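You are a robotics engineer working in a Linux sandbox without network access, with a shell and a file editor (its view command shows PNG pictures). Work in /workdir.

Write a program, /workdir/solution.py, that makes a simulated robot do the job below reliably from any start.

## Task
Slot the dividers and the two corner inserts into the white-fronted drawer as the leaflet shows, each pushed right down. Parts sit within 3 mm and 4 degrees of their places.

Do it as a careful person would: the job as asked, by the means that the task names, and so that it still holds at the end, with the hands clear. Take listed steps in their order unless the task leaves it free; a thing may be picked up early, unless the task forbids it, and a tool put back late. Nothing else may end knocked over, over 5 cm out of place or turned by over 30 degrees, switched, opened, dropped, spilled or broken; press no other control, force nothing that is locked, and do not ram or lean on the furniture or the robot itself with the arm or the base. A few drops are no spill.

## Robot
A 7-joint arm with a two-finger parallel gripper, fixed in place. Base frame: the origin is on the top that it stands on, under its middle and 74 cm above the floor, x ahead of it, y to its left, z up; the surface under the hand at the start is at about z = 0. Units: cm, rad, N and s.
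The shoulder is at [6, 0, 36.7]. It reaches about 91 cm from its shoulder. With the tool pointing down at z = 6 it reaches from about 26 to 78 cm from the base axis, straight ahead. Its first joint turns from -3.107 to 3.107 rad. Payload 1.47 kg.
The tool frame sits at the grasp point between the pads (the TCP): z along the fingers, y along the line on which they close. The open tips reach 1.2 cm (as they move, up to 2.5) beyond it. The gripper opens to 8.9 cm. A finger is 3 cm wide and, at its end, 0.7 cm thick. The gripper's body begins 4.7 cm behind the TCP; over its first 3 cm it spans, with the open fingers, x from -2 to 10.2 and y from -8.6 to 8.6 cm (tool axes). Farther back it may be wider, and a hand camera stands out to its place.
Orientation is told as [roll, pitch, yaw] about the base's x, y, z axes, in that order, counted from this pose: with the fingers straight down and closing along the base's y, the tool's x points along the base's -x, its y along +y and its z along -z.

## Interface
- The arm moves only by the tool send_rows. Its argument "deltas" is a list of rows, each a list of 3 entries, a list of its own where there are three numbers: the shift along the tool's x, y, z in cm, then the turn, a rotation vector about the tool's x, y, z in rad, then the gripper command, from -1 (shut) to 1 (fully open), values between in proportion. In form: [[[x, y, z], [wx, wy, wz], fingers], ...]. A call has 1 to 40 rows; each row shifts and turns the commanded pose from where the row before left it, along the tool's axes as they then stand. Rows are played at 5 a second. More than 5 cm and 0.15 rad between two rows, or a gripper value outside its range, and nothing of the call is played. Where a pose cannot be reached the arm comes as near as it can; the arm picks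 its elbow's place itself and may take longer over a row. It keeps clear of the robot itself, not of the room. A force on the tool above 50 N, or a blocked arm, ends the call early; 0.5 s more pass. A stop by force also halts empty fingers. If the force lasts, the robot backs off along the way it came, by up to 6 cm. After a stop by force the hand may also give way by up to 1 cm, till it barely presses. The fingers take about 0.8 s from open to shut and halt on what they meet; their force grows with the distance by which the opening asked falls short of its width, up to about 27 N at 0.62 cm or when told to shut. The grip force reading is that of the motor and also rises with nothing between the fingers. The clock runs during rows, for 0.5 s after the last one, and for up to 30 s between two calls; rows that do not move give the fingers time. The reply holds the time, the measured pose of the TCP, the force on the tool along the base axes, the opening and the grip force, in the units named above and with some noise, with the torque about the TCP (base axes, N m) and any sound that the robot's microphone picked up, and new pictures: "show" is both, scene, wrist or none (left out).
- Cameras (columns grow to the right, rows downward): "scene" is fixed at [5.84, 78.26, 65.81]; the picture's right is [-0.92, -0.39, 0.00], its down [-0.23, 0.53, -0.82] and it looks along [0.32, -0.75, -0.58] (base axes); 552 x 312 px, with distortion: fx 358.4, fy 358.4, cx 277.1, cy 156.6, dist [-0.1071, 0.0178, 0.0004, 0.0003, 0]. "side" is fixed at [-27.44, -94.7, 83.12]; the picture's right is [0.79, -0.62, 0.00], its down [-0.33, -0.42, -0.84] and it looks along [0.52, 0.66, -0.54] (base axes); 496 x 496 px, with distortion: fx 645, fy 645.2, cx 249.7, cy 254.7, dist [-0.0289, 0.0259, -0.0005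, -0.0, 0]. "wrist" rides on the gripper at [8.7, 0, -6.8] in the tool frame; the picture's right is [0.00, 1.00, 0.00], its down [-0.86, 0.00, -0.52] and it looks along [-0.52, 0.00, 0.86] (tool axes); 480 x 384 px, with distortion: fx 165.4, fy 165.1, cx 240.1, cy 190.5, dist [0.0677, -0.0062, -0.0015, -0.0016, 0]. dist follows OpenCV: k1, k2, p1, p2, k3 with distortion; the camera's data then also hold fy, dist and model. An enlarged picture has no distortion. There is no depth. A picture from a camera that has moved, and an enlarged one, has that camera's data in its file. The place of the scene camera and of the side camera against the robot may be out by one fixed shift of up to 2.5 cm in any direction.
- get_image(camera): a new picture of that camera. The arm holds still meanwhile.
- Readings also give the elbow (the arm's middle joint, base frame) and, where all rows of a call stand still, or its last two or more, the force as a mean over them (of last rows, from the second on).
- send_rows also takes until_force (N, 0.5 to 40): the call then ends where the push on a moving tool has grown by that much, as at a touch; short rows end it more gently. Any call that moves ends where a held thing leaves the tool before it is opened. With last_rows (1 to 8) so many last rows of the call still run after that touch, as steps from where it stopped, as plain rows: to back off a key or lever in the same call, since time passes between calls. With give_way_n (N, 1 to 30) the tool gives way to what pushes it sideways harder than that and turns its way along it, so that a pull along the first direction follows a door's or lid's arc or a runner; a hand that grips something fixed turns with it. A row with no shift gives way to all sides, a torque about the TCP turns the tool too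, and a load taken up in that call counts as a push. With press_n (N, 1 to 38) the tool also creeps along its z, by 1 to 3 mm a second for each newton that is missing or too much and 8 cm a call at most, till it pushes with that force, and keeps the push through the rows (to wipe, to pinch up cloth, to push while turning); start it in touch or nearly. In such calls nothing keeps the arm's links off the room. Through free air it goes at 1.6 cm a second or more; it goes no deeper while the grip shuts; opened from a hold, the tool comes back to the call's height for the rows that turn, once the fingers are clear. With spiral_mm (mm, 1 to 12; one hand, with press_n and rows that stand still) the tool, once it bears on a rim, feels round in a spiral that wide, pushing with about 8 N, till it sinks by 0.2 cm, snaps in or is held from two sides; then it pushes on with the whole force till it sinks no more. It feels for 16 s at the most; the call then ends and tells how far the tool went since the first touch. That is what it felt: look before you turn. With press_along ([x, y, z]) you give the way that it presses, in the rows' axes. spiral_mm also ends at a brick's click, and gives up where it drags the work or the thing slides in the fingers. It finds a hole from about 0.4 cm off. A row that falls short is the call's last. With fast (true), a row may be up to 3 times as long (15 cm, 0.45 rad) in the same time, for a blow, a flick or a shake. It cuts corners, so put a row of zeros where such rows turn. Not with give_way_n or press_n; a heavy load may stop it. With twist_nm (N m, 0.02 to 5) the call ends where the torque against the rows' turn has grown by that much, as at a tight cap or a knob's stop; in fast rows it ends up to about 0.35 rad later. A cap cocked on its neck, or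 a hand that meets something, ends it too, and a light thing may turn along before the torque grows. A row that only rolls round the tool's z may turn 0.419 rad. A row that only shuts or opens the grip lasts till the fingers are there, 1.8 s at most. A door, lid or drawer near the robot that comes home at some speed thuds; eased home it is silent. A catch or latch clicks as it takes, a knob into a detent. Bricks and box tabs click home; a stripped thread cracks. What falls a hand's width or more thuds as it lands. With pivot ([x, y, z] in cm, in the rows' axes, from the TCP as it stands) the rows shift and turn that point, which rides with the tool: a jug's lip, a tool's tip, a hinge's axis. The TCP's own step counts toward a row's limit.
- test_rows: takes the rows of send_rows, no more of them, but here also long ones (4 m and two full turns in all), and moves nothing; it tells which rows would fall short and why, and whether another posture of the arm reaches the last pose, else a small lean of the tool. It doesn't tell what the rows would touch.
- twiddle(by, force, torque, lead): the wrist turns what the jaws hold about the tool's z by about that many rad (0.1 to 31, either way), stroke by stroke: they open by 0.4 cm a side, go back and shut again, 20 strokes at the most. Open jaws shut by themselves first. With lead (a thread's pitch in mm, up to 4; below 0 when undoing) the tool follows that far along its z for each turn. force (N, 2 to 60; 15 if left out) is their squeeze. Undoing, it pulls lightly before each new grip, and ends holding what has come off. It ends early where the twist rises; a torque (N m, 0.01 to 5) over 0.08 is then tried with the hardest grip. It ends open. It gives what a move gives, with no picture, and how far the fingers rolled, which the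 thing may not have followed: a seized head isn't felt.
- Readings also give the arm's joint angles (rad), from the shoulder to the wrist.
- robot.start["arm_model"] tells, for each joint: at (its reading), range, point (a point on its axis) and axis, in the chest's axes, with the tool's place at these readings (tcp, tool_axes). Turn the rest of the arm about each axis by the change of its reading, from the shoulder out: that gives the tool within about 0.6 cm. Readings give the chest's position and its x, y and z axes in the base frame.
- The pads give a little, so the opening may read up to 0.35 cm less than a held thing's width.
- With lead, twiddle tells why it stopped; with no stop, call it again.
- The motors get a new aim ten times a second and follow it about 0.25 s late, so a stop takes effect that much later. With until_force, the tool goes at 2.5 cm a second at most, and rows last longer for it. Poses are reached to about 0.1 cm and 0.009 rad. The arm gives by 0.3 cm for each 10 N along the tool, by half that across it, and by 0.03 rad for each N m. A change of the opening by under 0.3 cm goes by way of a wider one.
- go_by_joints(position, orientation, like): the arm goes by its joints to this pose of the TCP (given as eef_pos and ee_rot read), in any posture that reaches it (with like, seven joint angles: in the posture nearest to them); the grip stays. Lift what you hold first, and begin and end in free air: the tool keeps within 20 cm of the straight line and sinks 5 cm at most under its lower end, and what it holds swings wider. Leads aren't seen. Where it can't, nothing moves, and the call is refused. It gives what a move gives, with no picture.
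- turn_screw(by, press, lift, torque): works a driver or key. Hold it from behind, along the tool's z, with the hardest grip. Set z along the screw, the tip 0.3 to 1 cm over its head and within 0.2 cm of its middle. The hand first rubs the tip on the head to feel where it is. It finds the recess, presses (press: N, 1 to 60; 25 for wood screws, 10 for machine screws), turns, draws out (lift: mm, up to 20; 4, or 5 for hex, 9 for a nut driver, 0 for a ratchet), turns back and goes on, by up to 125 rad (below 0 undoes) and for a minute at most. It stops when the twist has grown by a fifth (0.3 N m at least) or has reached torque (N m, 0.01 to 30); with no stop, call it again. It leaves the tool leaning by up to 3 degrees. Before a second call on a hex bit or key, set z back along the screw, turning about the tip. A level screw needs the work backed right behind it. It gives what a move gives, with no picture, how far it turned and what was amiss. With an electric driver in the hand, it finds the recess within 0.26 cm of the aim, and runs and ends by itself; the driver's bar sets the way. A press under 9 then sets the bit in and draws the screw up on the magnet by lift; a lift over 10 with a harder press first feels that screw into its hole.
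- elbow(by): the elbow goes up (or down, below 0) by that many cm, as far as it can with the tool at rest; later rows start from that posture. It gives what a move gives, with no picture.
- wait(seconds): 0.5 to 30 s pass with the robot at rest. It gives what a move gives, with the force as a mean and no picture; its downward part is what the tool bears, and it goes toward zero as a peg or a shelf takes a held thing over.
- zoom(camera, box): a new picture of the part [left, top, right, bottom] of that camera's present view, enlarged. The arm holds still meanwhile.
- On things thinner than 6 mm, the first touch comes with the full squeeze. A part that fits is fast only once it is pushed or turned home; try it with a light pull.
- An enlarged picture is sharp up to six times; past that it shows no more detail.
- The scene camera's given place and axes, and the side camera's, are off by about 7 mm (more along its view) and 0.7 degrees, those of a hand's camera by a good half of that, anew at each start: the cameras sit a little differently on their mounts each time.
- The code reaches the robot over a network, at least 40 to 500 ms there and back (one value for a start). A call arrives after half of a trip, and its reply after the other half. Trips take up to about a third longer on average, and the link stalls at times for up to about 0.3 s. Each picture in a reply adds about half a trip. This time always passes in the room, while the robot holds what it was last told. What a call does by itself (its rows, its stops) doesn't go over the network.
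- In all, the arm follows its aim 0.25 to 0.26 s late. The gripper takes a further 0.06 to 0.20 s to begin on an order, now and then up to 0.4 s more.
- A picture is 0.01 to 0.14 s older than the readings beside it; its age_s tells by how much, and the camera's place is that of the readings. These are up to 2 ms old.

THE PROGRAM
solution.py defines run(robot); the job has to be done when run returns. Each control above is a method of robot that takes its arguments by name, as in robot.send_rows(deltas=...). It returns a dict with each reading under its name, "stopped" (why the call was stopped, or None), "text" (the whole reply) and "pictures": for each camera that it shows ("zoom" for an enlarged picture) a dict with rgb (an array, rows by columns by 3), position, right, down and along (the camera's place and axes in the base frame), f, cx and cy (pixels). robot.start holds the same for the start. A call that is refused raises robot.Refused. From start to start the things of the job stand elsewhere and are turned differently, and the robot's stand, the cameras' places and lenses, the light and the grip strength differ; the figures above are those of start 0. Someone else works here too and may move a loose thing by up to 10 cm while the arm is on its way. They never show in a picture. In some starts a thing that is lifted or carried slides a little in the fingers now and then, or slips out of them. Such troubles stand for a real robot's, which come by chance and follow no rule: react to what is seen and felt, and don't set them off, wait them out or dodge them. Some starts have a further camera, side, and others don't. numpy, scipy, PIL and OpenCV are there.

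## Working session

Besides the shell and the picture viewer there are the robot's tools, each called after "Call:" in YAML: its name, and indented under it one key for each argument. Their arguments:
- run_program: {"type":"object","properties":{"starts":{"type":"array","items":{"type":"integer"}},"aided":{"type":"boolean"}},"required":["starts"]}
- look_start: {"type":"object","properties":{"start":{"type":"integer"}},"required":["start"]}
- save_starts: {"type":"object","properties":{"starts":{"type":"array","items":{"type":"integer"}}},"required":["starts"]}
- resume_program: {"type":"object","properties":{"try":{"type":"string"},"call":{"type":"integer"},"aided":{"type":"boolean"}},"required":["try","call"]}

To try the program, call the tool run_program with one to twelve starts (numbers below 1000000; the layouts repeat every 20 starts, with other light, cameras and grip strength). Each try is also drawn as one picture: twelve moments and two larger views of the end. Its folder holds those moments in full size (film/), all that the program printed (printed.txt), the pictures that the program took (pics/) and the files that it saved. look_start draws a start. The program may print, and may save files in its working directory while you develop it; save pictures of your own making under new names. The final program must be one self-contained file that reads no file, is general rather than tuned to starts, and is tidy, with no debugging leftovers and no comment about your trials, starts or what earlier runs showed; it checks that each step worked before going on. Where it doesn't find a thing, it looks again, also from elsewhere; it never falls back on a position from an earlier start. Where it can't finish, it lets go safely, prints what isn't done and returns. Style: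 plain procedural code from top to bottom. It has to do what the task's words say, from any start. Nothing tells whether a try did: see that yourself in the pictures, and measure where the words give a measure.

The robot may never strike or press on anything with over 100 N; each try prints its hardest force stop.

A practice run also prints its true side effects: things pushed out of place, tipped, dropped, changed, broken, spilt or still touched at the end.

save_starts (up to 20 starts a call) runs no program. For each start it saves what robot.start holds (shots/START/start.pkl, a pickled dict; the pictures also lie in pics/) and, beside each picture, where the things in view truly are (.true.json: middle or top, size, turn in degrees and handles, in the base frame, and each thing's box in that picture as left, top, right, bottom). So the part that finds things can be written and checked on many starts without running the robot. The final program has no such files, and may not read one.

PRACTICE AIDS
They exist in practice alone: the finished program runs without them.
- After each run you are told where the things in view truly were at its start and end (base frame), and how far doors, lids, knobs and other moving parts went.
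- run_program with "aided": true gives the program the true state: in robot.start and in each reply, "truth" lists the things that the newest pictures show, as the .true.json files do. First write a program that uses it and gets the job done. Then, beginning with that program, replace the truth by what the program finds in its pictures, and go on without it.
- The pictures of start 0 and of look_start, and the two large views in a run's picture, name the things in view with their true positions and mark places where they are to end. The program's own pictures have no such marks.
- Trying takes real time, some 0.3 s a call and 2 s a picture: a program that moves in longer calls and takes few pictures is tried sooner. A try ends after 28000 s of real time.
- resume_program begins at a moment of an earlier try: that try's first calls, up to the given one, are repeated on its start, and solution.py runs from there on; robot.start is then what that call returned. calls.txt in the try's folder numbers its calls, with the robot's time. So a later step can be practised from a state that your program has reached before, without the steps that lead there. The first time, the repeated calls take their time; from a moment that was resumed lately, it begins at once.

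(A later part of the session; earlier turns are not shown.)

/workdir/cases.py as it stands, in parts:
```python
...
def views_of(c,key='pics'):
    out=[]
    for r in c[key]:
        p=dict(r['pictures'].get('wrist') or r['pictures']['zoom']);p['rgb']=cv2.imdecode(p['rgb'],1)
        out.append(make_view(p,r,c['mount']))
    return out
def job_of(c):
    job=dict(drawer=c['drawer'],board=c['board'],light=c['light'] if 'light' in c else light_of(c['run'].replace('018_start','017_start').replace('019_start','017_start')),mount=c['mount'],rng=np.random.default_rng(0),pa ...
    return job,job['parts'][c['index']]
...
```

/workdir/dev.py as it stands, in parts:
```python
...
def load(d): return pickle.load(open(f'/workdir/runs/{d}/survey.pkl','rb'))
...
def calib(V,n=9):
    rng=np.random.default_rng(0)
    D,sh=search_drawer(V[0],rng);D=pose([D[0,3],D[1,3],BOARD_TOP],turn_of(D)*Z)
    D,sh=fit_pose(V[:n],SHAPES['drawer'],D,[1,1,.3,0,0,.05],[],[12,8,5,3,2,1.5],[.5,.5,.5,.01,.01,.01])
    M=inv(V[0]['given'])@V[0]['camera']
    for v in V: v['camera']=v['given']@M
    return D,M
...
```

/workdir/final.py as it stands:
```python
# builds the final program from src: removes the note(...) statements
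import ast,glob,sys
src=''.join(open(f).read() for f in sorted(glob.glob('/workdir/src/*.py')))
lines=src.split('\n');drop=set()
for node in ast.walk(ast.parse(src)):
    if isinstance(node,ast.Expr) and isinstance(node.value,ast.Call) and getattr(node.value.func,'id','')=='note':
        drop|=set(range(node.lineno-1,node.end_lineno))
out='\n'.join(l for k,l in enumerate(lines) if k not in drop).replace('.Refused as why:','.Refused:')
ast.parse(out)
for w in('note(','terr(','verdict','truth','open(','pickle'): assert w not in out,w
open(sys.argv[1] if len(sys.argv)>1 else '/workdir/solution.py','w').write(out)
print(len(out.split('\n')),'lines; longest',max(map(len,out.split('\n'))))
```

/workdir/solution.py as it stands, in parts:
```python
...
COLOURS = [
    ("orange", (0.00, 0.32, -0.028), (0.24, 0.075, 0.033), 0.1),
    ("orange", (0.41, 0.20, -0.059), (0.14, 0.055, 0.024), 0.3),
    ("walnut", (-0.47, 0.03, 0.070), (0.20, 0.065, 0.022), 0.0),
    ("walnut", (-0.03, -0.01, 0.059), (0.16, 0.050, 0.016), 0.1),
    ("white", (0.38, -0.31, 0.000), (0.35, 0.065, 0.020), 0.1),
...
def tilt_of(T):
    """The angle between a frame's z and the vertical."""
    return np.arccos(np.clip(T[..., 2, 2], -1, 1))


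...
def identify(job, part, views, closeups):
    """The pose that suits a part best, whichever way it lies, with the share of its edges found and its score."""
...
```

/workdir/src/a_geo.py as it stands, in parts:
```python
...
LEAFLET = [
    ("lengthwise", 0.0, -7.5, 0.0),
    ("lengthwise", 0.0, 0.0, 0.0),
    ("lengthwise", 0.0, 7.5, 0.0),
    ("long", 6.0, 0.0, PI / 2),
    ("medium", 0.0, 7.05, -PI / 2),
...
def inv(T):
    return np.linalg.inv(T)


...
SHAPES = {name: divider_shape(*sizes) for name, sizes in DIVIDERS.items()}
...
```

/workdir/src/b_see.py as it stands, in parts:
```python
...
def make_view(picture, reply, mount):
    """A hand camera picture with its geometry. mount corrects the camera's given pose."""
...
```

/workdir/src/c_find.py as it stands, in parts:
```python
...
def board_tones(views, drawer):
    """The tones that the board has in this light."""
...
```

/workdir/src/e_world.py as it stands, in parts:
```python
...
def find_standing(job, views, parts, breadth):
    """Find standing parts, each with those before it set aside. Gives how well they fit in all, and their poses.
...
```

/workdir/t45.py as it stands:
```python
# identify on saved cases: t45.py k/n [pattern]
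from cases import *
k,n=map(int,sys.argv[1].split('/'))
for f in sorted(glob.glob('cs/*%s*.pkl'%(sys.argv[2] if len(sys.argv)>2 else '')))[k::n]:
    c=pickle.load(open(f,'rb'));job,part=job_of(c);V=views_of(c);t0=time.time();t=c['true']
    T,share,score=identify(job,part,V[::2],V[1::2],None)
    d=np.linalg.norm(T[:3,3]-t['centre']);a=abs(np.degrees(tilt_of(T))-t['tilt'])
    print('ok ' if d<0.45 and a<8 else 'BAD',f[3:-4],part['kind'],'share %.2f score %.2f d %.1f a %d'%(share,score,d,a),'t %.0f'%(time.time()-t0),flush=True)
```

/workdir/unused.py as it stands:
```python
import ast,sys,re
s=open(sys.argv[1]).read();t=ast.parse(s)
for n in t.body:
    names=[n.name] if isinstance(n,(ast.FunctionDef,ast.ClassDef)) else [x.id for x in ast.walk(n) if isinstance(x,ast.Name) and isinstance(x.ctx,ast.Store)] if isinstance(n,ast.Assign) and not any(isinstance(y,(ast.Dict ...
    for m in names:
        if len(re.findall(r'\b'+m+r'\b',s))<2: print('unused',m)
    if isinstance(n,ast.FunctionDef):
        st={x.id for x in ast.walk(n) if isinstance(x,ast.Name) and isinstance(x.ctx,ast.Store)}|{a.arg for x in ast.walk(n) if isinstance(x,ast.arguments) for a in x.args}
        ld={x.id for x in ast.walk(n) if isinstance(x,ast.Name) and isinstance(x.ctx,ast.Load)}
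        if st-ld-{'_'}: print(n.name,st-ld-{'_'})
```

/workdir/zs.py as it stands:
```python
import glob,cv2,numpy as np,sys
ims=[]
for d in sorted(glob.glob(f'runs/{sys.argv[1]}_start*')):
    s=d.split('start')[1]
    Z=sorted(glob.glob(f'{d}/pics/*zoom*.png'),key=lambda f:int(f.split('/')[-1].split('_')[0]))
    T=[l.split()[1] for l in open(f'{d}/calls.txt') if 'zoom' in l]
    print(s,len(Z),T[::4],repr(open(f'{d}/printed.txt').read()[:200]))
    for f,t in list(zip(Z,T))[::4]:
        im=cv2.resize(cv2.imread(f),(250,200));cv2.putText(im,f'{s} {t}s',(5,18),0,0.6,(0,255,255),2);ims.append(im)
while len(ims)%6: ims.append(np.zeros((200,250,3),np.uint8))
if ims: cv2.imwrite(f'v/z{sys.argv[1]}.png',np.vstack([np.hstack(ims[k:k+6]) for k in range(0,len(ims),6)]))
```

```bash
cd /workdir && cat > t66.py <<'E'
from t47 import *
import json
s=pickle.load(open('shots/0/start.pkl','rb'));v0=make_view(s['pictures']['wrist'],s,np.eye(4));C=inv(v0['given'])@v0['tool']
for d in sys.argv[1:]:
    d=d+'/pics/'
    F=sorted([f for f in os.listdir(d) if f.endswith('wrist.json')],key=lambda f:int(f.split('_')[0]))[1:]
    def view(f,M=np.eye(4)):
        p=json.load(open(d+f));p['rgb']=cv2.imread(d+f[:-4]+'png')[:,:,::-1]
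        v=make_view(p,s,M);v['tool']=v['given']@C;return v
    V=[view(f) for f in F[:9]];D,M=calib(V)
    parts=[dict(kind=k,shape=SHAPES[k],pose=None,home=None,seat=None) for k,*_ in LEAFLET]
    job=dict(parts=parts,drawer=D,board=D,rng=np.random.default_rng(0),light=board_tones(V,D))
    tot,f=find_standing(job,V,parts[:3],1);print(d,round(tot,2),[None if T is None else (T[:2,3]-[0,D[1,3]]).round(1).tolist() for T in f],flush=True)
E
sed 's/^k,n=/del COLOURS[2]\nk,n=/' t45.py > t45b.py
export OMP_NUM_THREADS=1 OPENBLAS_NUM_THREADS=1
( (for c in 017_start21_07 017_start24_00 017_start24_20 017_start24_08 017_start27_11 017_start27_23 017_start27_32 017_start32_13 017_start32_22; do python3 t45b.py 0/1 $c; done; timeout 100 python3 t66.py runs/034_start13[3-8]) > o1.txt 2>&1 & timeout 170 python3 t66.py runs/037_start* runs/034_start14* > o2.txt 2>&1; wait); cat o1.txt o2.txt
```

```text
ok  017_start21_07 medium share 0.49 score 0.51 d 0.2 a 0 t 5
ok  017_start24_00 lengthwise share 0.71 score 0.94 d 0.0 a 0 t 7
BAD 017_start24_20 white share 0.00 score 0.29 d 28.6 a 48 t 6
BAD 017_start24_08 short share 0.42 score 0.70 d 0.4 a 14 t 4
BAD 017_start27_11 lengthwise share 0.73 score 0.93 d 2.7 a 126 t 6
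BAD 017_start27_23 medium share 0.49 score 0.43 d 8.0 a 36 t 6
BAD 017_start27_32 white share 0.39 score 0.93 d 0.3 a 14 t 8
BAD 017_start32_13 long share 0.53 score 0.51 d 0.8 a 3 t 7
BAD 017_start32_22 long share 0.49 score 0.47 d 0.6 a 6 t 7
  outcome lengthwise 1.37 1.37 [33.524 20.04 ]
  outcome lengthwise 1.47 2.85 [33.523 14.836]
  outcome lengthwise 1.53 4.38 [33.537 25.244]
runs/034_start133/pics/ 4.38 [[33.5, 33.2], [33.5, 22.8], [33.5, 28.0]]
  outcome lengthwise 1.39 1.39 [33.507 20.05 ]
  outcome lengthwise 1.49 2.88 [33.516 14.843]
  outcome lengthwise 1.5 4.37 [33.483 25.244]
runs/034_start134/pics/ 4.37 [[33.5, 33.2], [33.5, 22.8], [33.5, 28.0]]
  outcome lengthwise 1.3 1.3 [33.536 20.05 ]
  outcome lengthwise 1.37 2.67 [33.51  25.261]
  outcome lengthwise 1.39 4.06 [33.527 14.851]
runs/034_start135/pics/ 4.06 [[33.5, 22.8], [33.5, 33.2], [33.5, 28.0]]
  outcome lengthwise 1.27 1.27 [33.492 20.035]
  outcome lengthwise 1.42 2.69 [33.498 14.825]
  outcome lengthwise 1.43 4.13 [33.519 25.236]
runs/034_start136/pics/ 4.13 [[33.5, 33.2], [33.5, 22.8], [33.5, 28.0]]
  outcome lengthwise 1.34 1.34 [33.495 15.085]
  outcome lengthwise 1.39 2.73 [33.503 20.271]
  outcome lengthwise 1.43 4.16 [33.5    9.874]
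runs/034_start137/pics/ 4.16 [[33.5, 22.8], [33.5, 33.2], [33.5, 28.0]]
  outcome lengthwise 1.35 1.35 [33.448 20.006]
  outcome lengthwise 1.44 2.79 [33.447 14.794]
  outcome lengthwise 1.47 4.26 [33.44  25.203]
runs/034_start138/pics/ 4.26 [[33.4, 33.2], [33.4, 22.8], [33.4, 28.0]]
  outcome lengthwise 1.42 1.42 [33.537  4.821]
  outcome lengthwise 1.5 2.93 [33.514 15.239]
  outcome lengthwise 1.5 4.43 [33.53  10.046]
runs/037_start145/pics/ 4.43 [[33.5, 28.0], [33.5, 33.2], [33.5, 22.8]]
  outcome lengthwise 1.49 1.49 [33.498 20.012]
  outcome lengthwise 1.51 3.0 [33.49  25.219]
  outcome lengthwise 1.54 4.53 [33.498 14.802]
runs/037_start146/pics/ 4.53 [[33.5, 22.8], [33.5, 33.2], [33.5, 28.0]]
  outcome lengthwise 1.3 1.3 [33.523 20.033]
  outcome lengthwise 1.37 2.68 [33.54 25.23]
  outcome lengthwise 1.39 4.07 [33.534 14.835]
runs/037_start147/pics/ 4.07 [[33.5, 22.8], [33.5, 33.2], [33.5, 28.0]]
  outcome lengthwise 1.22 1.22 [33.544 24.796]
  outcome lengthwise 1.29 2.51 [33.518 30.005]
  outcome lengthwise 1.37 3.88 [33.53  35.203]
runs/037_start148/pics/ 3.88 [[33.5, 33.2], [33.5, 28.0], [33.5, 22.8]]
  outcome lengthwise 1.42 1.42 [33.482 24.795]
  outcome lengthwise 1.43 2.85 [33.473 30.008]
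  outcome lengthwise 1.49 4.34 [33.481 35.206]
runs/037_start149/pics/ 4.34 [[33.5, 33.2], [33.5, 28.0], [33.5, 22.8]]
  outcome lengthwise 1.42 1.42 [33.479  4.801]
  outcome lengthwise 1.45 2.87 [33.54  15.201]
  outcome lengthwise 1.45 4.32 [33.546 10.009]
runs/037_start150/pics/ 4.32 [[33.5, 28.0], [33.5, 33.2], [33.5, 22.8]]
  outcome lengthwise 1.24 1.24 [33.543 20.046]
  outcome lengthwise 1.3 2.53 [33.508 25.247]
  outcome lengthwise 1.36 3.89 [33.542 14.839]
runs/037_start151/pics/ 3.89 [[33.5, 22.8], [33.5, 33.2], [33.5, 28.0]]
  outcome lengthwise 1.36 1.36 [33.519 24.996]
  outcome lengthwise 1.45 2.81 [33.508 19.793]
  outcome lengthwise 1.49 4.3 [33.497 30.195]
runs/037_start152/pics/ 4.3 [[33.5, 33.2], [33.5, 22.8], [33.5, 28.0]]
  outcome lengthwise 1.51 1.51 [33.552 14.802]
  outcome lengthwise 1.57 3.09 [33.521 25.202]
  outcome lengthwise 1.55 4.63 [33.536 20.011]
runs/037_start153/pics/ 4.63 [[33.5, 28.0], [33.5, 33.2], [33.6, 22.8]]
  outcome lengthwise 1.12 1.12 [33.534 20.023]
  outcome lengthwise 1.15 2.27 [33.518 25.222]
  outcome lengthwise 1.18 3.45 [33.526 14.809]
runs/037_start154/pics/ 3.45 [[33.5, 22.8], [33.5, 33.2], [33.5, 28.0]]
  outcome lengthwise 1.41 1.41 [33.458 20.   ]
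  outcome lengthwise 1.44 2.86 [33.465 25.199]
  outcome lengthwise 1.47 4.32 [33.475 14.788]
runs/037_start155/pics/ 4.32 [[33.5, 22.8], [33.5, 33.2], [33.5, 28.0]]
  outcome lengthwise 1.38 1.38 [33.496 25.157]
  outcome lengthwise 1.38 2.75 [33.507 14.763]
  outcome lengthwise 1.39 4.15 [33.498 19.958]
runs/037_start156/pics/ 4.15 [[33.5, 28.0], [33.5, 22.8], [33.5, 33.2]]
  outcome lengthwise 1.36 1.36 [33.491 24.774]
  outcome lengthwise 1.54 2.9 [33.499 35.2  ]
  outcome lengthwise 1.47 4.37 [33.496 29.994]
runs/034_start140/pics/ 4.37 [[33.5, 28.0], [33.5, 33.2], [33.5, 22.8]]
  outcome lengthwise 1.39 1.39 [33.484 10.013]
  outcome lengthwise 1.42 2.81 [33.498 15.216]
  outcome lengthwise 1.43 4.25 [33.495  4.808]
runs/034_start141/pics/ 4.25 [[33.5, 22.8], [33.5, 33.2], [33.5, 28.0]]
  outcome lengthwise 1.55 1.55 [33.477 30.003]
  outcome lengthwise 1.61 3.16 [33.479 24.805]
  outcome lengthwise 1.63 4.79 [33.47  35.216]
runs/034_start142/pics/ 4.79 [[33.5, 33.2], [33.5, 22.8], [33.5, 28.0]]
  outcome lengthwise 1.23 1.23 [33.451 15.017]
  outcome lengthwise 1.26 2.48 [33.411 20.201]
  outcome lengthwise 1.4 3.88 [33.451  9.809]
runs/034_start143/pics/ 3.88 [[33.5, 22.8], [33.4, 33.2], [33.5, 28.0]]
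  outcome lengthwise 1.43 1.43 [33.488 25.047]
  outcome lengthwise 1.47 2.9 [33.494 19.838]
  outcome lengthwise 1.51 4.41 [33.48  30.241]
runs/034_start144/pics/ 4.41 [[33.5, 33.2], [33.5, 22.8], [33.5, 28.0]]
```

```bash
cd /workdir && cat > t67.py <<'E'
from cases import *
if sys.argv[1]=='old': del COLOURS[2]
for f in ('017_start21_07','017_start24_00'):
    c=pickle.load(open(f'cs/{f}.pkl','rb'));V=views_of(c);t=c['true'];out=[]
    for seed in range(1,7):
        job,part=job_of(c);job['rng']=np.random.default_rng(seed)
        T,share,score=identify(job,part,V[::2],V[1::2],None)
        out.append(int(np.linalg.norm(T[:3,3]-t['centre'])<0.45 and abs(np.degrees(tilt_of(T))-t['tilt'])<8))
    print(sys.argv[1],f,out,flush=True)
E
export OMP_NUM_THREADS=1 OPENBLAS_NUM_THREADS=1
(python3 t67.py old & python3 t67.py new; wait); python3 final.py && diff old/final034.py solution.py; python3 unused.py 2>&1 | tail -5
```

```text
new 017_start21_07 [0, 0, 0, 0, 0, 0]
old 017_start21_07 [0, 0, 0, 0, 0, 0]
new 017_start24_00 [1, 1, 1, 1, 1, 1]
old 017_start24_00 [1, 1, 1, 1, 1, 1]
1748 lines; longest 120
49a50
>     ("orange", (0.46, 0.115, -0.108), (0.12, 0.040, 0.022), 0.4),
1031a1033,1035
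>     """How well the views bear out a pose of a part. They don't where another part is known to be."""
>     if any(np.linalg.norm((T - other)[:3, 3]) < 0.5 for other, _ in known(job, part)):
>         return -1.0
1057c1061
< def identify(job, part, views, closeups):
---
> def identify(job, part, views, closeups, expected):
1068,1069c1072,1073
<     fit = best(polish(T) for upright, count in ((True, 2), (False, 4))
<                for T in search_part(job, views, part, upright)[:count])
---
>     starts = [*search_part(job, views, part, True)[:2], *search_part(job, views, part, False)[:4], expected]
>     fit = best(polish(T) for T in starts if T is not None)
1099c1103
<     part["pose"], guesses = None, []
---
>     expected, part["pose"], guesses = part["pose"], None, []
1106c1110
<         T, share, score = identify(job, part, views, closeups)
---
>         T, share, score = identify(job, part, views, closeups, expected)
1108a1113
>         sure |= share > 0.7 - doubt and score > 0 and expected is not None and np.abs(T - expected)[:3, 3].max() < 1
1341,1342c1346,1350
< def pushes(job, shape, T, way, count=8000):
<     """Poses of the shut hand just behind a part that is to slide along a way, the surer ones first."""
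---
> def pushes(job, shape, T, way, count=20000):
>     """Poses of the shut hand just behind a part that is to slide along a way, the surer ones first.
> 
>     Close to the robot the hand leans outward, to give the wrist room.
>     """
1348c1356,1358
<     tips[:, 0] = rear[:, 0].min() - np.where(quarters % 2, 0.75, 1.55) - rng.uniform(0.3, 1.0, count)
---
>     tips[:, 0] = rear[:, 0].min() - np.where(quarters % 2, 0.75, 1.55) - rng.uniform(0.3, 1.8, count)
>     plumb = heading @ hand_pose(tips.mean(0))
>     outward = unit(np.cross(Z, plumb[:3, 3])) @ heading[:3, :3] * cramp(job["arm"], plumb) / 22
1350c1360,1361
<     tools = backed(hand_pose(tips, quarters * PI / 2, pitch, roll), tip_reach(0))
---
>     tools = pose(tips, np.outer(rng.uniform(0.3, 1.3, count), outward))
>     tools = backed(tools @ hand_pose(0 * tips, quarters * PI / 2, pitch, roll), tip_reach(0))
1402c1413,1414
<     for tool in tools[hand_fits(tools, 0, bodies, 3)][:30] if len(tools) else []:
---
>     tools = tools[hand_fits(tools, 0, bodies, 3)] if len(tools) else []
>     for tool in islice((tool for tool in tools if not missed(part, tool)), 30):
1404,1405c1416
<         free = not missed(part, tool) and hand_fits(stroke, 0, bodies).all()
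<         if free and plan_route(job, stroke[0], [stroke])[2] < 1:
---
>         if hand_fits(stroke, 0, bodies).all() and plan_route(job, stroke[0], [stroke])[2] < 1:
1411,1413c1422,1428
<     """A stroke that slides a part to where it can be grasped, else one that tips it over, else any that moves it."""
<     T, options, tried = part["pose"], list(slides(job, part)), []
<     means = (True, False) if is_flat(part) else (False,)
---
>     """A stroke that slides a part to where it can be grasped, else one that tips it over, else any that moves it.
> 
>     A flat divider is dragged first, which also settles it if it is propped up. If it is wedged, it takes a push.
>     """
>     T, options, tried, misses = part["pose"], list(slides(job, part)), [], len(part["misses"])
>     wedged = misses % 3 > 0 and (abs(T[2, 1]) > 0.975 or misses > 6)
>     means = (not wedged, wedged) if is_flat(part) else (False,)
1419c1434
<     shifts = [shift for shift, _ in options[:14]]
---
>     shifts = [shift for shift, _ in options[:14]] or [4 * X, 3 * Y, -3 * Y]
1422a1438
>     tries += [(shift, True) for shift in job["rng"].permutation(shifts) if not (part["shape"]["cup"] or is_flat(part))]
1528c1544
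<             feel(job, pose(shift) @ start, 4, 0.3)
---
>             feel(job, pose(shift) @ start, 15 if is_flat(part) and len(part["misses"]) > 1 else 4, 0.3)
1670c1686
<     for _ in range(24):
---
>     for _ in range(32):
Traceback (most recent call last):
  File "/workdir/unused.py", line 2, in <module>
    s=open(sys.argv[1]).read();t=ast.parse(s)
           ~~~~~~~~^^^
IndexError: list index out of range
```

```bash
cd /workdir && cp solution.py old/final041.py && cp -r src old/src041 && python3 unused.py solution.py; python3 -c "import solution; print('ok')"
```

```text
ok
```

Call:
run_program:
  starts: [157,158,159,160,161,162,163,164,165,166,167,168]
  aided: false

```text
start 157: the program ran to its end; ended at 614 s after 311 calls; force stops 0; side effects: none; picture: runs/041_start157/film.png
truly, at the start (base frame, cm): lengthwise divider middle [33.5, 9.8, 3.7], turned 0.0 degrees; lengthwise divider middle [33.5, 15.0, 3.7], turned 0.0 degrees; lengthwise divider middle [33.5, 20.2, 3.7], turned 0.0 degrees; long cross divider middle [33.5, -35.8, 3.7], turned 0.0 degrees; medium cross divider middle [26.7, -41.0, 3.7], turned 0.0 degrees; medium cross divider middle [26.7, -46.2, 3.7], turned 0.0 degrees; short cross divider middle [44.0, -41.0, 3.7], turned 0.0 degrees; short cross divider middle [44.0, -46.2, 3.7], turned 0.0 degrees; corner insert middle [38.5, 27.2, 4.0], turned 0.0 degrees; corner insert middle [38.5, -53.2, 4.0], turned 0.0 degrees; maple drawer box middle [33.5, -13.0, 5.0], turned -90.0 degrees; drawer job board middle [33.5, -13.0, 1.0], turned -90.0 degrees; drawer leaflet middle [61.8, -13.0, 13.3], turned -90.0 degrees
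truly, at the end (base frame, cm): lengthwise divider middle [34.4, -20.5, 4.5], turned 0.0 degrees; lengthwise divider middle [34.4, -13.0, 4.5], turned 0.0 degrees; lengthwise divider middle [34.3, -5.4, 4.5], turned 0.0 degrees; long cross divider middle [40.3, -13.0, 4.5], turned 90.0 degrees; medium cross divider middle [34.3, -6.0, 4.5], turned -90.0 degrees; medium cross divider middle [28.4, -20.0, 4.5], turned 90.0 degrees; short cross divider middle [28.4, -2.2, 4.5], turned -90.0 degrees; short cross divider middle [34.4, -23.8, 4.5], turned 90.0 degrees; corner insert middle [43.5, -1.4, 4.8], turned -90.0 degrees; corner insert middle [43.5, -24.3, 4.8], turned 90.0 degrees; maple drawer box middle [33.5, -13.0, 5.0], turned -90.0 degrees; drawer job board middle [33.5, -13.0, 1.0], turned -90.0 degrees; drawer leaflet middle [61.8, -13.0, 13.3], turned -90.0 degrees

start 158: the program ran to its end; ended at 598 s after 305 calls; force stops 0; side effects: none; picture: runs/041_start158/film.png
truly, at the start (base frame, cm): lengthwise divider middle [33.5, 14.8, 3.7], turned 0.0 degrees; lengthwise divider middle [33.5, 20.0, 3.7], turned 0.0 degrees; lengthwise divider middle [33.5, 25.2, 3.7], turned 0.0 degrees; long cross divider middle [33.5, -30.8, 3.7], turned 0.0 degrees; medium cross divider middle [26.7, -36.0, 3.7], turned 0.0 degrees; medium cross divider middle [26.7, -41.2, 3.7], turned 0.0 degrees; short cross divider middle [44.0, -36.0, 3.7], turned 0.0 degrees; short cross divider middle [44.0, -41.2, 3.7], turned 0.0 degrees; corner insert middle [38.5, 32.2, 4.0], turned 0.0 degrees; corner insert middle [38.5, -48.2, 4.0], turned 0.0 degrees; drawer leaflet middle [61.8, -8.0, 13.3], turned -90.0 degrees; maple drawer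 box middle [33.5, -8.0, 5.0], turned -90.0 degrees; drawer job board middle [33.5, -8.0, 1.0], turned -90.0 degrees
truly, at the end (base frame, cm): lengthwise divider middle [34.4, -15.5, 4.5], turned 0.0 degrees; lengthwise divider middle [34.4, -8.0, 4.5], turned 0.0 degrees; lengthwise divider middle [34.3, -0.4, 4.5], turned 0.0 degrees; long cross divider middle [40.3, -8.0, 4.5], turned 90.0 degrees; medium cross divider middle [34.3, -1.0, 4.5], turned -90.0 degrees; medium cross divider middle [28.3, -15.0, 4.5], turned 90.0 degrees; short cross divider middle [28.3, 2.9, 4.5], turned -90.0 degrees; short cross divider middle [34.4, -18.8, 4.5], turned 90.0 degrees; corner insert middle [43.5, 3.4, 4.8], turned -90.0 degrees; corner insert middle [43.6, -19.4, 4.8], turned 90.0 degrees; maple drawer box middle [33.5, -8.0, 5.0], turned -90.0 degrees; drawer job board middle [33.5, -8.0, 1.0], turned -90.0 degrees; drawer leaflet middle [61.8, -8.0, 13.3], turned -90.0 degrees

start 159: the program ran to its end; ended at 848 s after 385 calls; force stops 0; side effects: none; picture: runs/041_start159/film.png
truly, at the start (base frame, cm): lengthwise divider middle [33.5, 4.8, 3.7], turned 0.0 degrees; lengthwise divider middle [33.5, 10.0, 3.7], turned 0.0 degrees; lengthwise divider middle [33.5, 15.2, 3.7], turned 0.0 degrees; long cross divider middle [33.5, -40.8, 3.7], turned 0.0 degrees; medium cross divider middle [26.7, -46.0, 3.7], turned 0.0 degrees; medium cross divider middle [26.7, -51.2, 3.7], turned 0.0 degrees; short cross divider middle [44.0, -46.0, 3.7], turned 0.0 degrees; short cross divider middle [44.0, -51.2, 3.7], turned 0.0 degrees; corner insert middle [37.9, 20.8, 4.0], turned -180.0 degrees; corner insert middle [38.5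, -58.2, 4.0], turned 0.0 degrees; drawer leaflet middle [62.6, -19.2, 13.3], turned -89.0 degrees; maple drawer box middle [33.5, -18.0, 5.0], turned -90.0 degrees; drawer job board middle [33.5, -18.0, 1.0], turned -90.0 degrees
truly, at the end (base frame, cm): lengthwise divider middle [34.3, -25.5, 4.5], turned 0.0 degrees; lengthwise divider middle [34.3, -18.0, 4.5], turned 0.0 degrees; lengthwise divider middle [34.3, -10.5, 4.5], turned 0.0 degrees; long cross divider middle [40.3, -18.0, 4.5], turned 90.0 degrees; medium cross divider middle [34.3, -11.0, 4.5], turned -90.0 degrees; medium cross divider middle [28.3, -25.0, 4.5], turned 90.0 degrees; short cross divider middle [28.3, -7.1, 4.5], turned -90.0 degrees; short cross divider middle [34.4, -28.8, 4.5], turned 90.0 degrees; corner insert middle [43.5, -6.7, 4.8], turned 90.0 degrees; corner insert middle [43.5, -29.4, 4.8], turned 90.0 degrees; maple drawer box middle [33.5, -18.0, 5.0], turned -90.0 degrees; drawer job board middle [33.5, -18.0, 1.0], turned -90.0 degrees; drawer leaflet middle [62.6, -19.2, 13.3], turned -89.0 degrees

start 160: the program ran to its end; ended at 641 s after 340 calls; force stops 0; side effects: none; picture: runs/041_start160/film.png
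truly, at the start (base frame, cm): lengthwise divider middle [33.5, 24.8, 3.7], turned 0.0 degrees; lengthwise divider middle [33.5, 30.0, 3.7], turned 0.0 degrees; lengthwise divider middle [33.5, 35.2, 3.7], turned 0.0 degrees; long cross divider middle [33.5, -20.8, 3.7], turned 0.0 degrees; medium cross divider middle [26.7, -26.0, 3.7], turned 0.0 degrees; medium cross divider middle [26.7, -31.2, 3.7], turned 0.0 degrees; short cross divider middle [44.0, -26.0, 3.7], turned 0.0 degrees; short cross divider middle [44.0, -31.2, 3.7], turned 0.0 degrees; corner insert middle [44.9, 40.7, 4.0], turned -102.0 degrees; corner insert middle [42.2, -37.8, 4.0], turned 118.0 degrees; drawer leaflet middle [61.8, 2.0, 13.3], turned -90.0 degrees; maple drawer box middle [33.4, 2.0, 5.0], turned -90.0 degrees; drawer job board middle [33.5, 2.0, 1.0], turned -90.0 degrees
truly, at the end (base frame, cm): lengthwise divider middle [34.3, -5.5, 4.5], turned 0.0 degrees; lengthwise divider middle [34.3, 2.0, 4.5], turned 0.0 degrees; lengthwise divider middle [34.3, 9.5, 4.5], turned 0.0 degrees; long cross divider middle [40.3, 2.0, 4.5], turned 90.0 degrees; medium cross divider middle [34.3, 9.0, 4.5], turned -90.0 degrees; medium cross divider middle [28.3, -5.0, 4.5], turned 90.0 degrees; short cross divider middle [28.3, 12.8, 4.5], turned -90.0 degrees; short cross divider middle [34.4, -8.8, 4.5], turned 90.0 degrees; corner insert middle [43.6, 13.4, 4.8], turned -90.0 degrees; corner insert middle [43.6, -9.4, 4.8], turned -90.0 degrees; maple drawer box middle [33.5, 2.0, 5.0], turned -90.0 degrees; drawer job board middle [33.5, 2.0, 1.0], turned -90.0 degrees; drawer leaflet middle [61.8, 2.0, 13.3], turned -90.0 degrees

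start 161: the program ran to its end; ended at 696 s after 371 calls; force stops 0; side effects: none; picture: runs/041_start161/film.png
truly, at the start (base frame, cm): lengthwise divider middle [33.5, 4.8, 3.7], turned 0.0 degrees; lengthwise divider middle [33.5, 10.0, 3.7], turned 0.0 degrees; lengthwise divider middle [33.5, 15.2, 3.7], turned 0.0 degrees; long cross divider middle [33.5, -40.8, 3.7], turned 0.0 degrees; medium cross divider middle [26.7, -46.0, 3.7], turned 0.0 degrees; medium cross divider middle [26.7, -51.2, 3.7], turned 0.0 degrees; short cross divider middle [44.0, -46.0, 3.7], turned 0.0 degrees; short cross divider middle [44.0, -51.2, 3.7], turned 0.0 degrees; corner insert middle [47.0, 21.6, 4.0], turned -124.0 degrees; corner insert middle [35.6, -60.6, 4.0], turned 99.0 degrees; drawer leaflet middle [61.8, -18.0, 13.3], turned -90.0 degrees; maple drawer box middle [33.4, -18.0, 5.0], turned -90.0 degrees; drawer job board middle [33.5, -18.0, 1.0], turned -90.0 degrees
truly, at the end (base frame, cm): lengthwise divider middle [34.4, -25.5, 4.5], turned 0.0 degrees; lengthwise divider middle [34.4, -18.0, 4.5], turned 0.0 degrees; lengthwise divider middle [34.4, -10.5, 4.5], turned 0.0 degrees; long cross divider middle [40.3, -18.0, 4.5], turned 90.0 degrees; medium cross divider middle [34.4, -11.0, 4.5], turned -90.0 degrees; medium cross divider middle [28.4, -25.0, 4.5], turned 90.0 degrees; short cross divider middle [28.4, -7.2, 4.5], turned -90.0 degrees; short cross divider middle [34.3, -28.7, 4.5], turned 89.0 degrees; corner insert middle [43.4, -6.6, 4.8], turned -90.0 degrees; corner insert middle [43.3, -29.3, 4.8], turned 90.0 degrees; maple drawer box middle [33.5, -18.0, 5.0], turned -90.0 degrees; drawer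 job board middle [33.5, -18.0, 1.0], turned -90.0 degrees; drawer leaflet middle [61.8, -18.0, 13.3], turned -90.0 degrees

start 162: the program ran to its end; ended at 1045 s after 568 calls; force stops 0; side effects: none; picture: runs/041_start162/film.png
truly, at the start (base frame, cm): lengthwise divider middle [33.5, 24.8, 3.7], turned 0.0 degrees; lengthwise divider middle [33.5, 30.0, 3.7], turned 0.0 degrees; lengthwise divider middle [33.5, 35.2, 3.7], turned 0.0 degrees; long cross divider middle [33.5, -20.8, 3.7], turned 0.0 degrees; medium cross divider middle [26.7, -26.0, 3.7], turned 0.0 degrees; medium cross divider middle [26.7, -31.2, 3.7], turned 0.0 degrees; short cross divider middle [44.0, -26.0, 3.7], turned 0.0 degrees; short cross divider middle [44.0, -31.2, 3.7], turned 0.0 degrees; corner insert middle [38.5, 42.2, 4.0], turned 0.0 degrees; corner insert middle [41.2, -40.4, 4.0], turned -92.0 degrees; drawer leaflet middle [61.8, 0.4, 13.3], turned -90.0 degrees; maple drawer box middle [33.4, 2.0, 5.0], turned -90.0 degrees; drawer job board middle [33.5, 2.0, 1.0], turned -90.0 degrees
truly, at the end (base frame, cm): lengthwise divider middle [34.3, 9.5, 4.5], turned -180.0 degrees; lengthwise divider middle [34.4, 2.0, 4.5], turned 0.0 degrees; lengthwise divider middle [34.3, -5.5, 4.5], turned 0.0 degrees; long cross divider middle [40.3, 2.0, 4.5], turned 90.0 degrees; medium cross divider middle [34.3, 9.0, 4.5], turned -90.0 degrees; medium cross divider middle [28.3, -5.0, 4.5], turned 90.0 degrees; short cross divider middle [28.3, 12.8, 4.5], turned -90.0 degrees; short cross divider middle [34.3, -8.8, 4.5], turned 90.0 degrees; corner insert middle [43.5, 13.4, 4.8], turned -90.0 degrees; corner insert middle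 [43.6, -9.4, 4.8], turned -90.0 degrees; maple drawer box middle [33.5, 2.0, 5.0], turned -90.0 degrees; drawer job board middle [33.5, 2.0, 1.0], turned -90.0 degrees; drawer leaflet middle [61.8, 0.4, 13.3], turned -90.0 degrees

start 163: the program ran to its end; ended at 591 s after 307 calls; force stops 0; side effects: none; picture: runs/041_start163/film.png
truly, at the start (base frame, cm): lengthwise divider middle [33.5, 9.8, 3.7], turned 0.0 degrees; lengthwise divider middle [33.5, 15.0, 3.7], turned 0.0 degrees; lengthwise divider middle [33.5, 20.2, 3.7], turned 0.0 degrees; long cross divider middle [33.5, -35.8, 3.7], turned 0.0 degrees; medium cross divider middle [26.7, -41.0, 3.7], turned 0.0 degrees; medium cross divider middle [26.7, -46.2, 3.7], turned 0.0 degrees; short cross divider middle [44.0, -41.0, 3.7], turned 0.0 degrees; short cross divider middle [44.0, -46.2, 3.7], turned 0.0 degrees; corner insert middle [38.3, 25.6, 4.0], turned 160.0 degrees; corner insert middle [41.2, -53.1, 4.0], turned -178.0 degrees; maple drawer box middle [33.5, -13.0, 5.0], turned -90.0 degrees; drawer leaflet middle [61.8, -13.0, 13.3], turned -90.0 degrees; drawer job board middle [33.5, -13.0, 1.0], turned -90.0 degrees
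truly, at the end (base frame, cm): lengthwise divider middle [34.3, -20.5, 4.5], turned 0.0 degrees; lengthwise divider middle [34.3, -12.9, 4.5], turned 0.0 degrees; lengthwise divider middle [34.3, -5.5, 4.5], turned 0.0 degrees; long cross divider middle [40.3, -13.0, 4.5], turned 90.0 degrees; medium cross divider middle [34.3, -6.0, 4.5], turned -90.0 degrees; medium cross divider middle [28.3, -20.0, 4.5], turned 90.0 degrees; short cross divider middle [28.3, -2.2, 4.5], turned -90.0 degrees; short cross divider middle [34.3, -23.8, 4.5], turned 90.0 degrees; corner insert middle [43.4, -1.6, 4.8], turned 90.0 degrees; corner insert middle [43.5, -24.4, 4.8], turned -90.0 degrees; maple drawer box middle [33.5, -13.0, 5.0], turned -90.0 degrees; drawer job board middle [33.5, -13.0, 1.0], turned -90.0 degrees; drawer leaflet middle [61.8, -13.0, 13.3], turned -90.0 degrees

start 164: the program ran to its end; ended at 583 s after 303 calls; force stops 0; side effects: none; picture: runs/041_start164/film.png
truly, at the start (base frame, cm): lengthwise divider middle [33.5, 19.8, 3.7], turned 0.0 degrees; lengthwise divider middle [33.5, 25.0, 3.7], turned 0.0 degrees; lengthwise divider middle [33.5, 30.2, 3.7], turned 0.0 degrees; long cross divider middle [33.5, -25.8, 3.7], turned 0.0 degrees; medium cross divider middle [26.7, -31.0, 3.7], turned 0.0 degrees; medium cross divider middle [26.7, -36.2, 3.7], turned 0.0 degrees; short cross divider middle [44.0, -31.0, 3.7], turned 0.0 degrees; short cross divider middle [44.0, -36.2, 3.7], turned 0.0 degrees; corner insert middle [38.5, 37.2, 4.0], turned 0.0 degrees; corner insert middle [38.5, -43.2, 4.0], turned 0.0 degrees; drawer leaflet middle [61.8, -3.0, 13.3], turned -90.0 degrees; maple drawer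 box middle [33.5, -3.0, 5.0], turned -90.0 degrees; drawer job board middle [33.5, -3.0, 1.0], turned -90.0 degrees
truly, at the end (base frame, cm): lengthwise divider middle [34.4, -10.5, 4.5], turned 0.0 degrees; lengthwise divider middle [34.4, -3.0, 4.5], turned 0.0 degrees; lengthwise divider middle [34.3, 4.5, 4.5], turned 0.0 degrees; long cross divider middle [40.3, -3.0, 4.5], turned 90.0 degrees; medium cross divider middle [34.3, 4.0, 4.5], turned -90.0 degrees; medium cross divider middle [28.4, -10.1, 4.5], turned 90.0 degrees; short cross divider middle [28.3, 7.8, 4.5], turned -90.0 degrees; short cross divider middle [34.4, -13.8, 4.5], turned 90.0 degrees; corner insert middle [43.6, 8.3, 4.8], turned -90.0 degrees; corner insert middle [43.5, -14.4, 4.8], turned 90.0 degrees; maple drawer box middle [33.5, -3.0, 5.0], turned -90.0 degrees; drawer job board middle [33.5, -3.0, 1.0], turned -90.0 degrees; drawer leaflet middle [61.8, -3.0, 13.3], turned -90.0 degrees

start 165: the program ran to its end; ended at 668 s after 318 calls; force stops 0; side effects: none; picture: runs/041_start165/film.png
truly, at the start (base frame, cm): lengthwise divider middle [33.5, 4.8, 3.7], turned 0.0 degrees; lengthwise divider middle [33.5, 10.0, 3.7], turned 0.0 degrees; lengthwise divider middle [33.5, 15.2, 3.7], turned 0.0 degrees; long cross divider middle [33.5, -40.8, 3.7], turned 0.0 degrees; medium cross divider middle [26.7, -46.0, 3.7], turned 0.0 degrees; medium cross divider middle [26.7, -51.2, 3.7], turned 0.0 degrees; short cross divider middle [44.0, -46.0, 3.7], turned 0.0 degrees; short cross divider middle [44.0, -51.2, 3.7], turned 0.0 degrees; corner insert middle [40.6, 21.3, 4.0], turned 71.0 degrees; corner insert middle [39.6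, -60.2, 4.0], turned -42.0 degrees; crew t-shirt middle [50.9, 45.3, 4.6]; washing tray middle [37.0, 43.5, 2.5], turned -90.0 degrees; drawer leaflet middle [62.2, -17.9, 13.3], turned -91.0 degrees; crew t-shirt middle [23.0, 41.7, 4.6]; maple drawer box middle [33.5, -18.0, 5.0], turned -90.0 degrees; drawer job board middle [33.5, -18.0, 1.0], turned -90.0 degrees
truly, at the end (base frame, cm): lengthwise divider middle [34.4, -25.5, 4.5], turned 0.0 degrees; lengthwise divider middle [34.4, -18.0, 4.5], turned 0.0 degrees; lengthwise divider middle [34.4, -10.5, 4.5], turned 0.0 degrees; long cross divider middle [40.4, -18.0, 4.5], turned 90.0 degrees; medium cross divider middle [34.4, -11.0, 4.5], turned -90.0 degrees; medium cross divider middle [28.3, -25.0, 4.5], turned 90.0 degrees; short cross divider middle [28.4, -7.2, 4.5], turned -90.0 degrees; short cross divider middle [34.4, -28.8, 4.5], turned 90.0 degrees; corner insert middle [43.6, -6.6, 4.8], turned 90.0 degrees; corner insert middle [43.5, -29.2, 4.8], turned 90.0 degrees; maple drawer box middle [33.5, -18.0, 5.0], turned -90.0 degrees; drawer job board middle [33.5, -18.0, 1.0], turned -90.0 degrees; drawer leaflet middle [62.2, -17.9, 13.3], turned -91.0 degrees

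start 166: the program ran to its end; ended at 676 s after 305 calls; force stops 0; side effects: none; picture: runs/041_start166/film.png
truly, at the start (base frame, cm): lengthwise divider middle [33.5, 14.8, 3.7], turned 0.0 degrees; lengthwise divider middle [33.5, 20.0, 3.7], turned 0.0 degrees; lengthwise divider middle [33.5, 25.2, 3.7], turned 0.0 degrees; long cross divider middle [33.5, -30.8, 3.7], turned 0.0 degrees; medium cross divider middle [26.7, -36.0, 3.7], turned 0.0 degrees; medium cross divider middle [26.7, -41.2, 3.7], turned 0.0 degrees; short cross divider middle [44.0, -36.0, 3.7], turned 0.0 degrees; short cross divider middle [44.0, -41.2, 3.7], turned 0.0 degrees; corner insert middle [46.5, 32.4, 4.0], turned -146.0 degrees; corner insert middle [41.4, -47.3, 4.0], turned 78.0 degrees; drawer leaflet middle [61.8, -8.0, 13.3], turned -90.0 degrees; maple drawer box middle [33.5, -8.0, 5.0], turned -90.0 degrees; drawer job board middle [33.5, -8.0, 1.0], turned -90.0 degrees
truly, at the end (base frame, cm): lengthwise divider middle [34.3, -15.5, 4.5], turned 0.0 degrees; lengthwise divider middle [34.4, -8.0, 4.5], turned 0.0 degrees; lengthwise divider middle [34.3, -0.5, 4.5], turned 0.0 degrees; long cross divider middle [40.3, -8.0, 4.5], turned 90.0 degrees; medium cross divider middle [34.3, -1.0, 4.5], turned -90.0 degrees; medium cross divider middle [28.4, -15.1, 4.5], turned 90.0 degrees; short cross divider middle [28.3, 2.8, 4.5], turned -90.0 degrees; short cross divider middle [34.4, -18.8, 4.5], turned 90.0 degrees; corner insert middle [43.5, 3.4, 4.8], turned 90.0 degrees; corner insert middle [43.4, -19.4, 4.8], turned 89.0 degrees; maple drawer box middle [33.5, -8.0, 5.0], turned -90.0 degrees; drawer job board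 middle [33.5, -8.0, 1.0], turned -90.0 degrees; drawer leaflet middle [61.8, -8.0, 13.3], turned -90.0 degrees

start 167: the program ran to its end; ended at 620 s after 290 calls; force stops 0; side effects: none; picture: runs/041_start167/film.png
truly, at the start (base frame, cm): lengthwise divider middle [33.5, 14.8, 3.7], turned 0.0 degrees; lengthwise divider middle [33.5, 20.0, 3.7], turned 0.0 degrees; lengthwise divider middle [33.5, 25.2, 3.7], turned 0.0 degrees; long cross divider middle [33.5, -30.8, 3.7], turned 0.0 degrees; medium cross divider middle [26.7, -36.0, 3.7], turned 0.0 degrees; medium cross divider middle [26.7, -41.2, 3.7], turned 0.0 degrees; short cross divider middle [44.0, -36.0, 3.7], turned 0.0 degrees; short cross divider middle [44.0, -41.2, 3.7], turned 0.0 degrees; corner insert middle [45.3, 31.2, 4.0], turned 115.0 degrees; corner insert middle [38.5, -48.2, 4.0], turned 0.0 degrees; drawer leaflet middle [61.8, -8.0, 13.3], turned -90.0 degrees; maple drawer box middle [33.5, -8.0, 5.0], turned -90.0 degrees; drawer job board middle [33.5, -8.0, 1.0], turned -90.0 degrees
truly, at the end (base frame, cm): lengthwise divider middle [34.3, -15.5, 4.5], turned 0.0 degrees; lengthwise divider middle [34.4, -8.0, 4.5], turned 0.0 degrees; lengthwise divider middle [34.3, -0.5, 4.5], turned 0.0 degrees; long cross divider middle [40.3, -8.0, 4.5], turned 90.0 degrees; medium cross divider middle [34.4, -1.0, 4.5], turned -90.0 degrees; medium cross divider middle [28.3, -15.1, 4.5], turned 90.0 degrees; short cross divider middle [28.3, 2.7, 4.5], turned -90.0 degrees; short cross divider middle [34.3, -18.8, 4.5], turned 90.0 degrees; corner insert middle [43.5, 3.4, 4.8], turned 90.0 degrees; corner insert middle [43.6, -19.4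, 4.8], turned 90.0 degrees; maple drawer box middle [33.5, -8.0, 5.0], turned -90.0 degrees; drawer job board middle [33.5, -8.0, 1.0], turned -90.0 degrees; drawer leaflet middle [61.8, -8.0, 13.3], turned -90.0 degrees

start 168: the program ran to its end; ended at 644 s after 356 calls; force stops 0; side effects: none; picture: runs/041_start168/film.png
truly, at the start (base frame, cm): lengthwise divider middle [33.5, 24.8, 3.7], turned 0.0 degrees; lengthwise divider middle [33.5, 30.0, 3.7], turned 0.0 degrees; lengthwise divider middle [33.5, 35.2, 3.7], turned 0.0 degrees; long cross divider middle [33.5, -20.8, 3.7], turned 0.0 degrees; medium cross divider middle [26.7, -26.0, 3.7], turned 0.0 degrees; medium cross divider middle [26.7, -31.2, 3.7], turned 0.0 degrees; short cross divider middle [44.0, -26.0, 3.7], turned 0.0 degrees; short cross divider middle [44.0, -31.2, 3.7], turned 0.0 degrees; corner insert middle [42.8, 42.9, 4.0], turned -70.0 degrees; corner insert middle [38.5, -38.2, 4.0], turned 0.0 degrees; drawer leaflet middle [62.1, 2.5, 13.3], turned -89.0 degrees; maple drawer box middle [33.4, 2.0, 5.0], turned -90.0 degrees; drawer job board middle [33.5, 2.0, 1.0], turned -90.0 degrees
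truly, at the end (base frame, cm): lengthwise divider middle [34.4, -5.5, 4.5], turned 0.0 degrees; lengthwise divider middle [34.4, 2.0, 4.5], turned 0.0 degrees; lengthwise divider middle [34.3, 9.5, 4.5], turned 0.0 degrees; long cross divider middle [40.3, 2.0, 4.5], turned 90.0 degrees; medium cross divider middle [34.3, 9.0, 4.5], turned -90.0 degrees; medium cross divider middle [28.3, -5.1, 4.5], turned 90.0 degrees; short cross divider middle [28.3, 12.7, 4.5], turned -90.0 degrees; short cross divider middle [34.3, -8.8, 4.5], turned 89.0 degrees; corner insert middle [43.5, 13.4, 4.8], turned -90.0 degrees; corner insert middle [43.6, -9.3, 4.8], turned 90.0 degrees; maple drawer box middle [33.5, 2.0, 5.0], turned -90.0 degrees; drawer job board middle [33.5, 2.0, 1.0], turned -90.0 degrees; drawer leaflet middle [62.1, 2.5, 13.3], turned -89.0 degrees
```

```bash
cd /workdir && python3 zs.py 041 && cmp solution.py old/final041.py && cmp solution.py runs/041_start157/solution.py && echo same && python3 - <<'P'
import cv2,numpy as np
ims=[]
for s in range(157,169):
    im=cv2.imread(f'runs/041_start{s}/film.png')[600:1000,710:1210]
    im=cv2.resize(im,(400,320));cv2.putText(im,str(s),(5,310),0,0.8,(0,0,255),2);ims.append(im)
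cv2.imwrite('v/end041.png',np.vstack([np.hstack(ims[k:k+4]) for k in (0,4,8)]))
P
```

```text
157 0 [] ''
158 0 [] ''
159 4 ['491.7'] ''
160 4 ['449.5'] ''
161 8 ['511.8', '540.7'] ''
162 32 ['113.1', '145.6', '234.1', '325.6', '389.1', '453.6', '530.5', '603.8'] ''
163 0 [] ''
164 0 [] ''
165 0 [] ''
166 0 [] ''
167 0 [] ''
168 4 ['507.4'] ''
same
```

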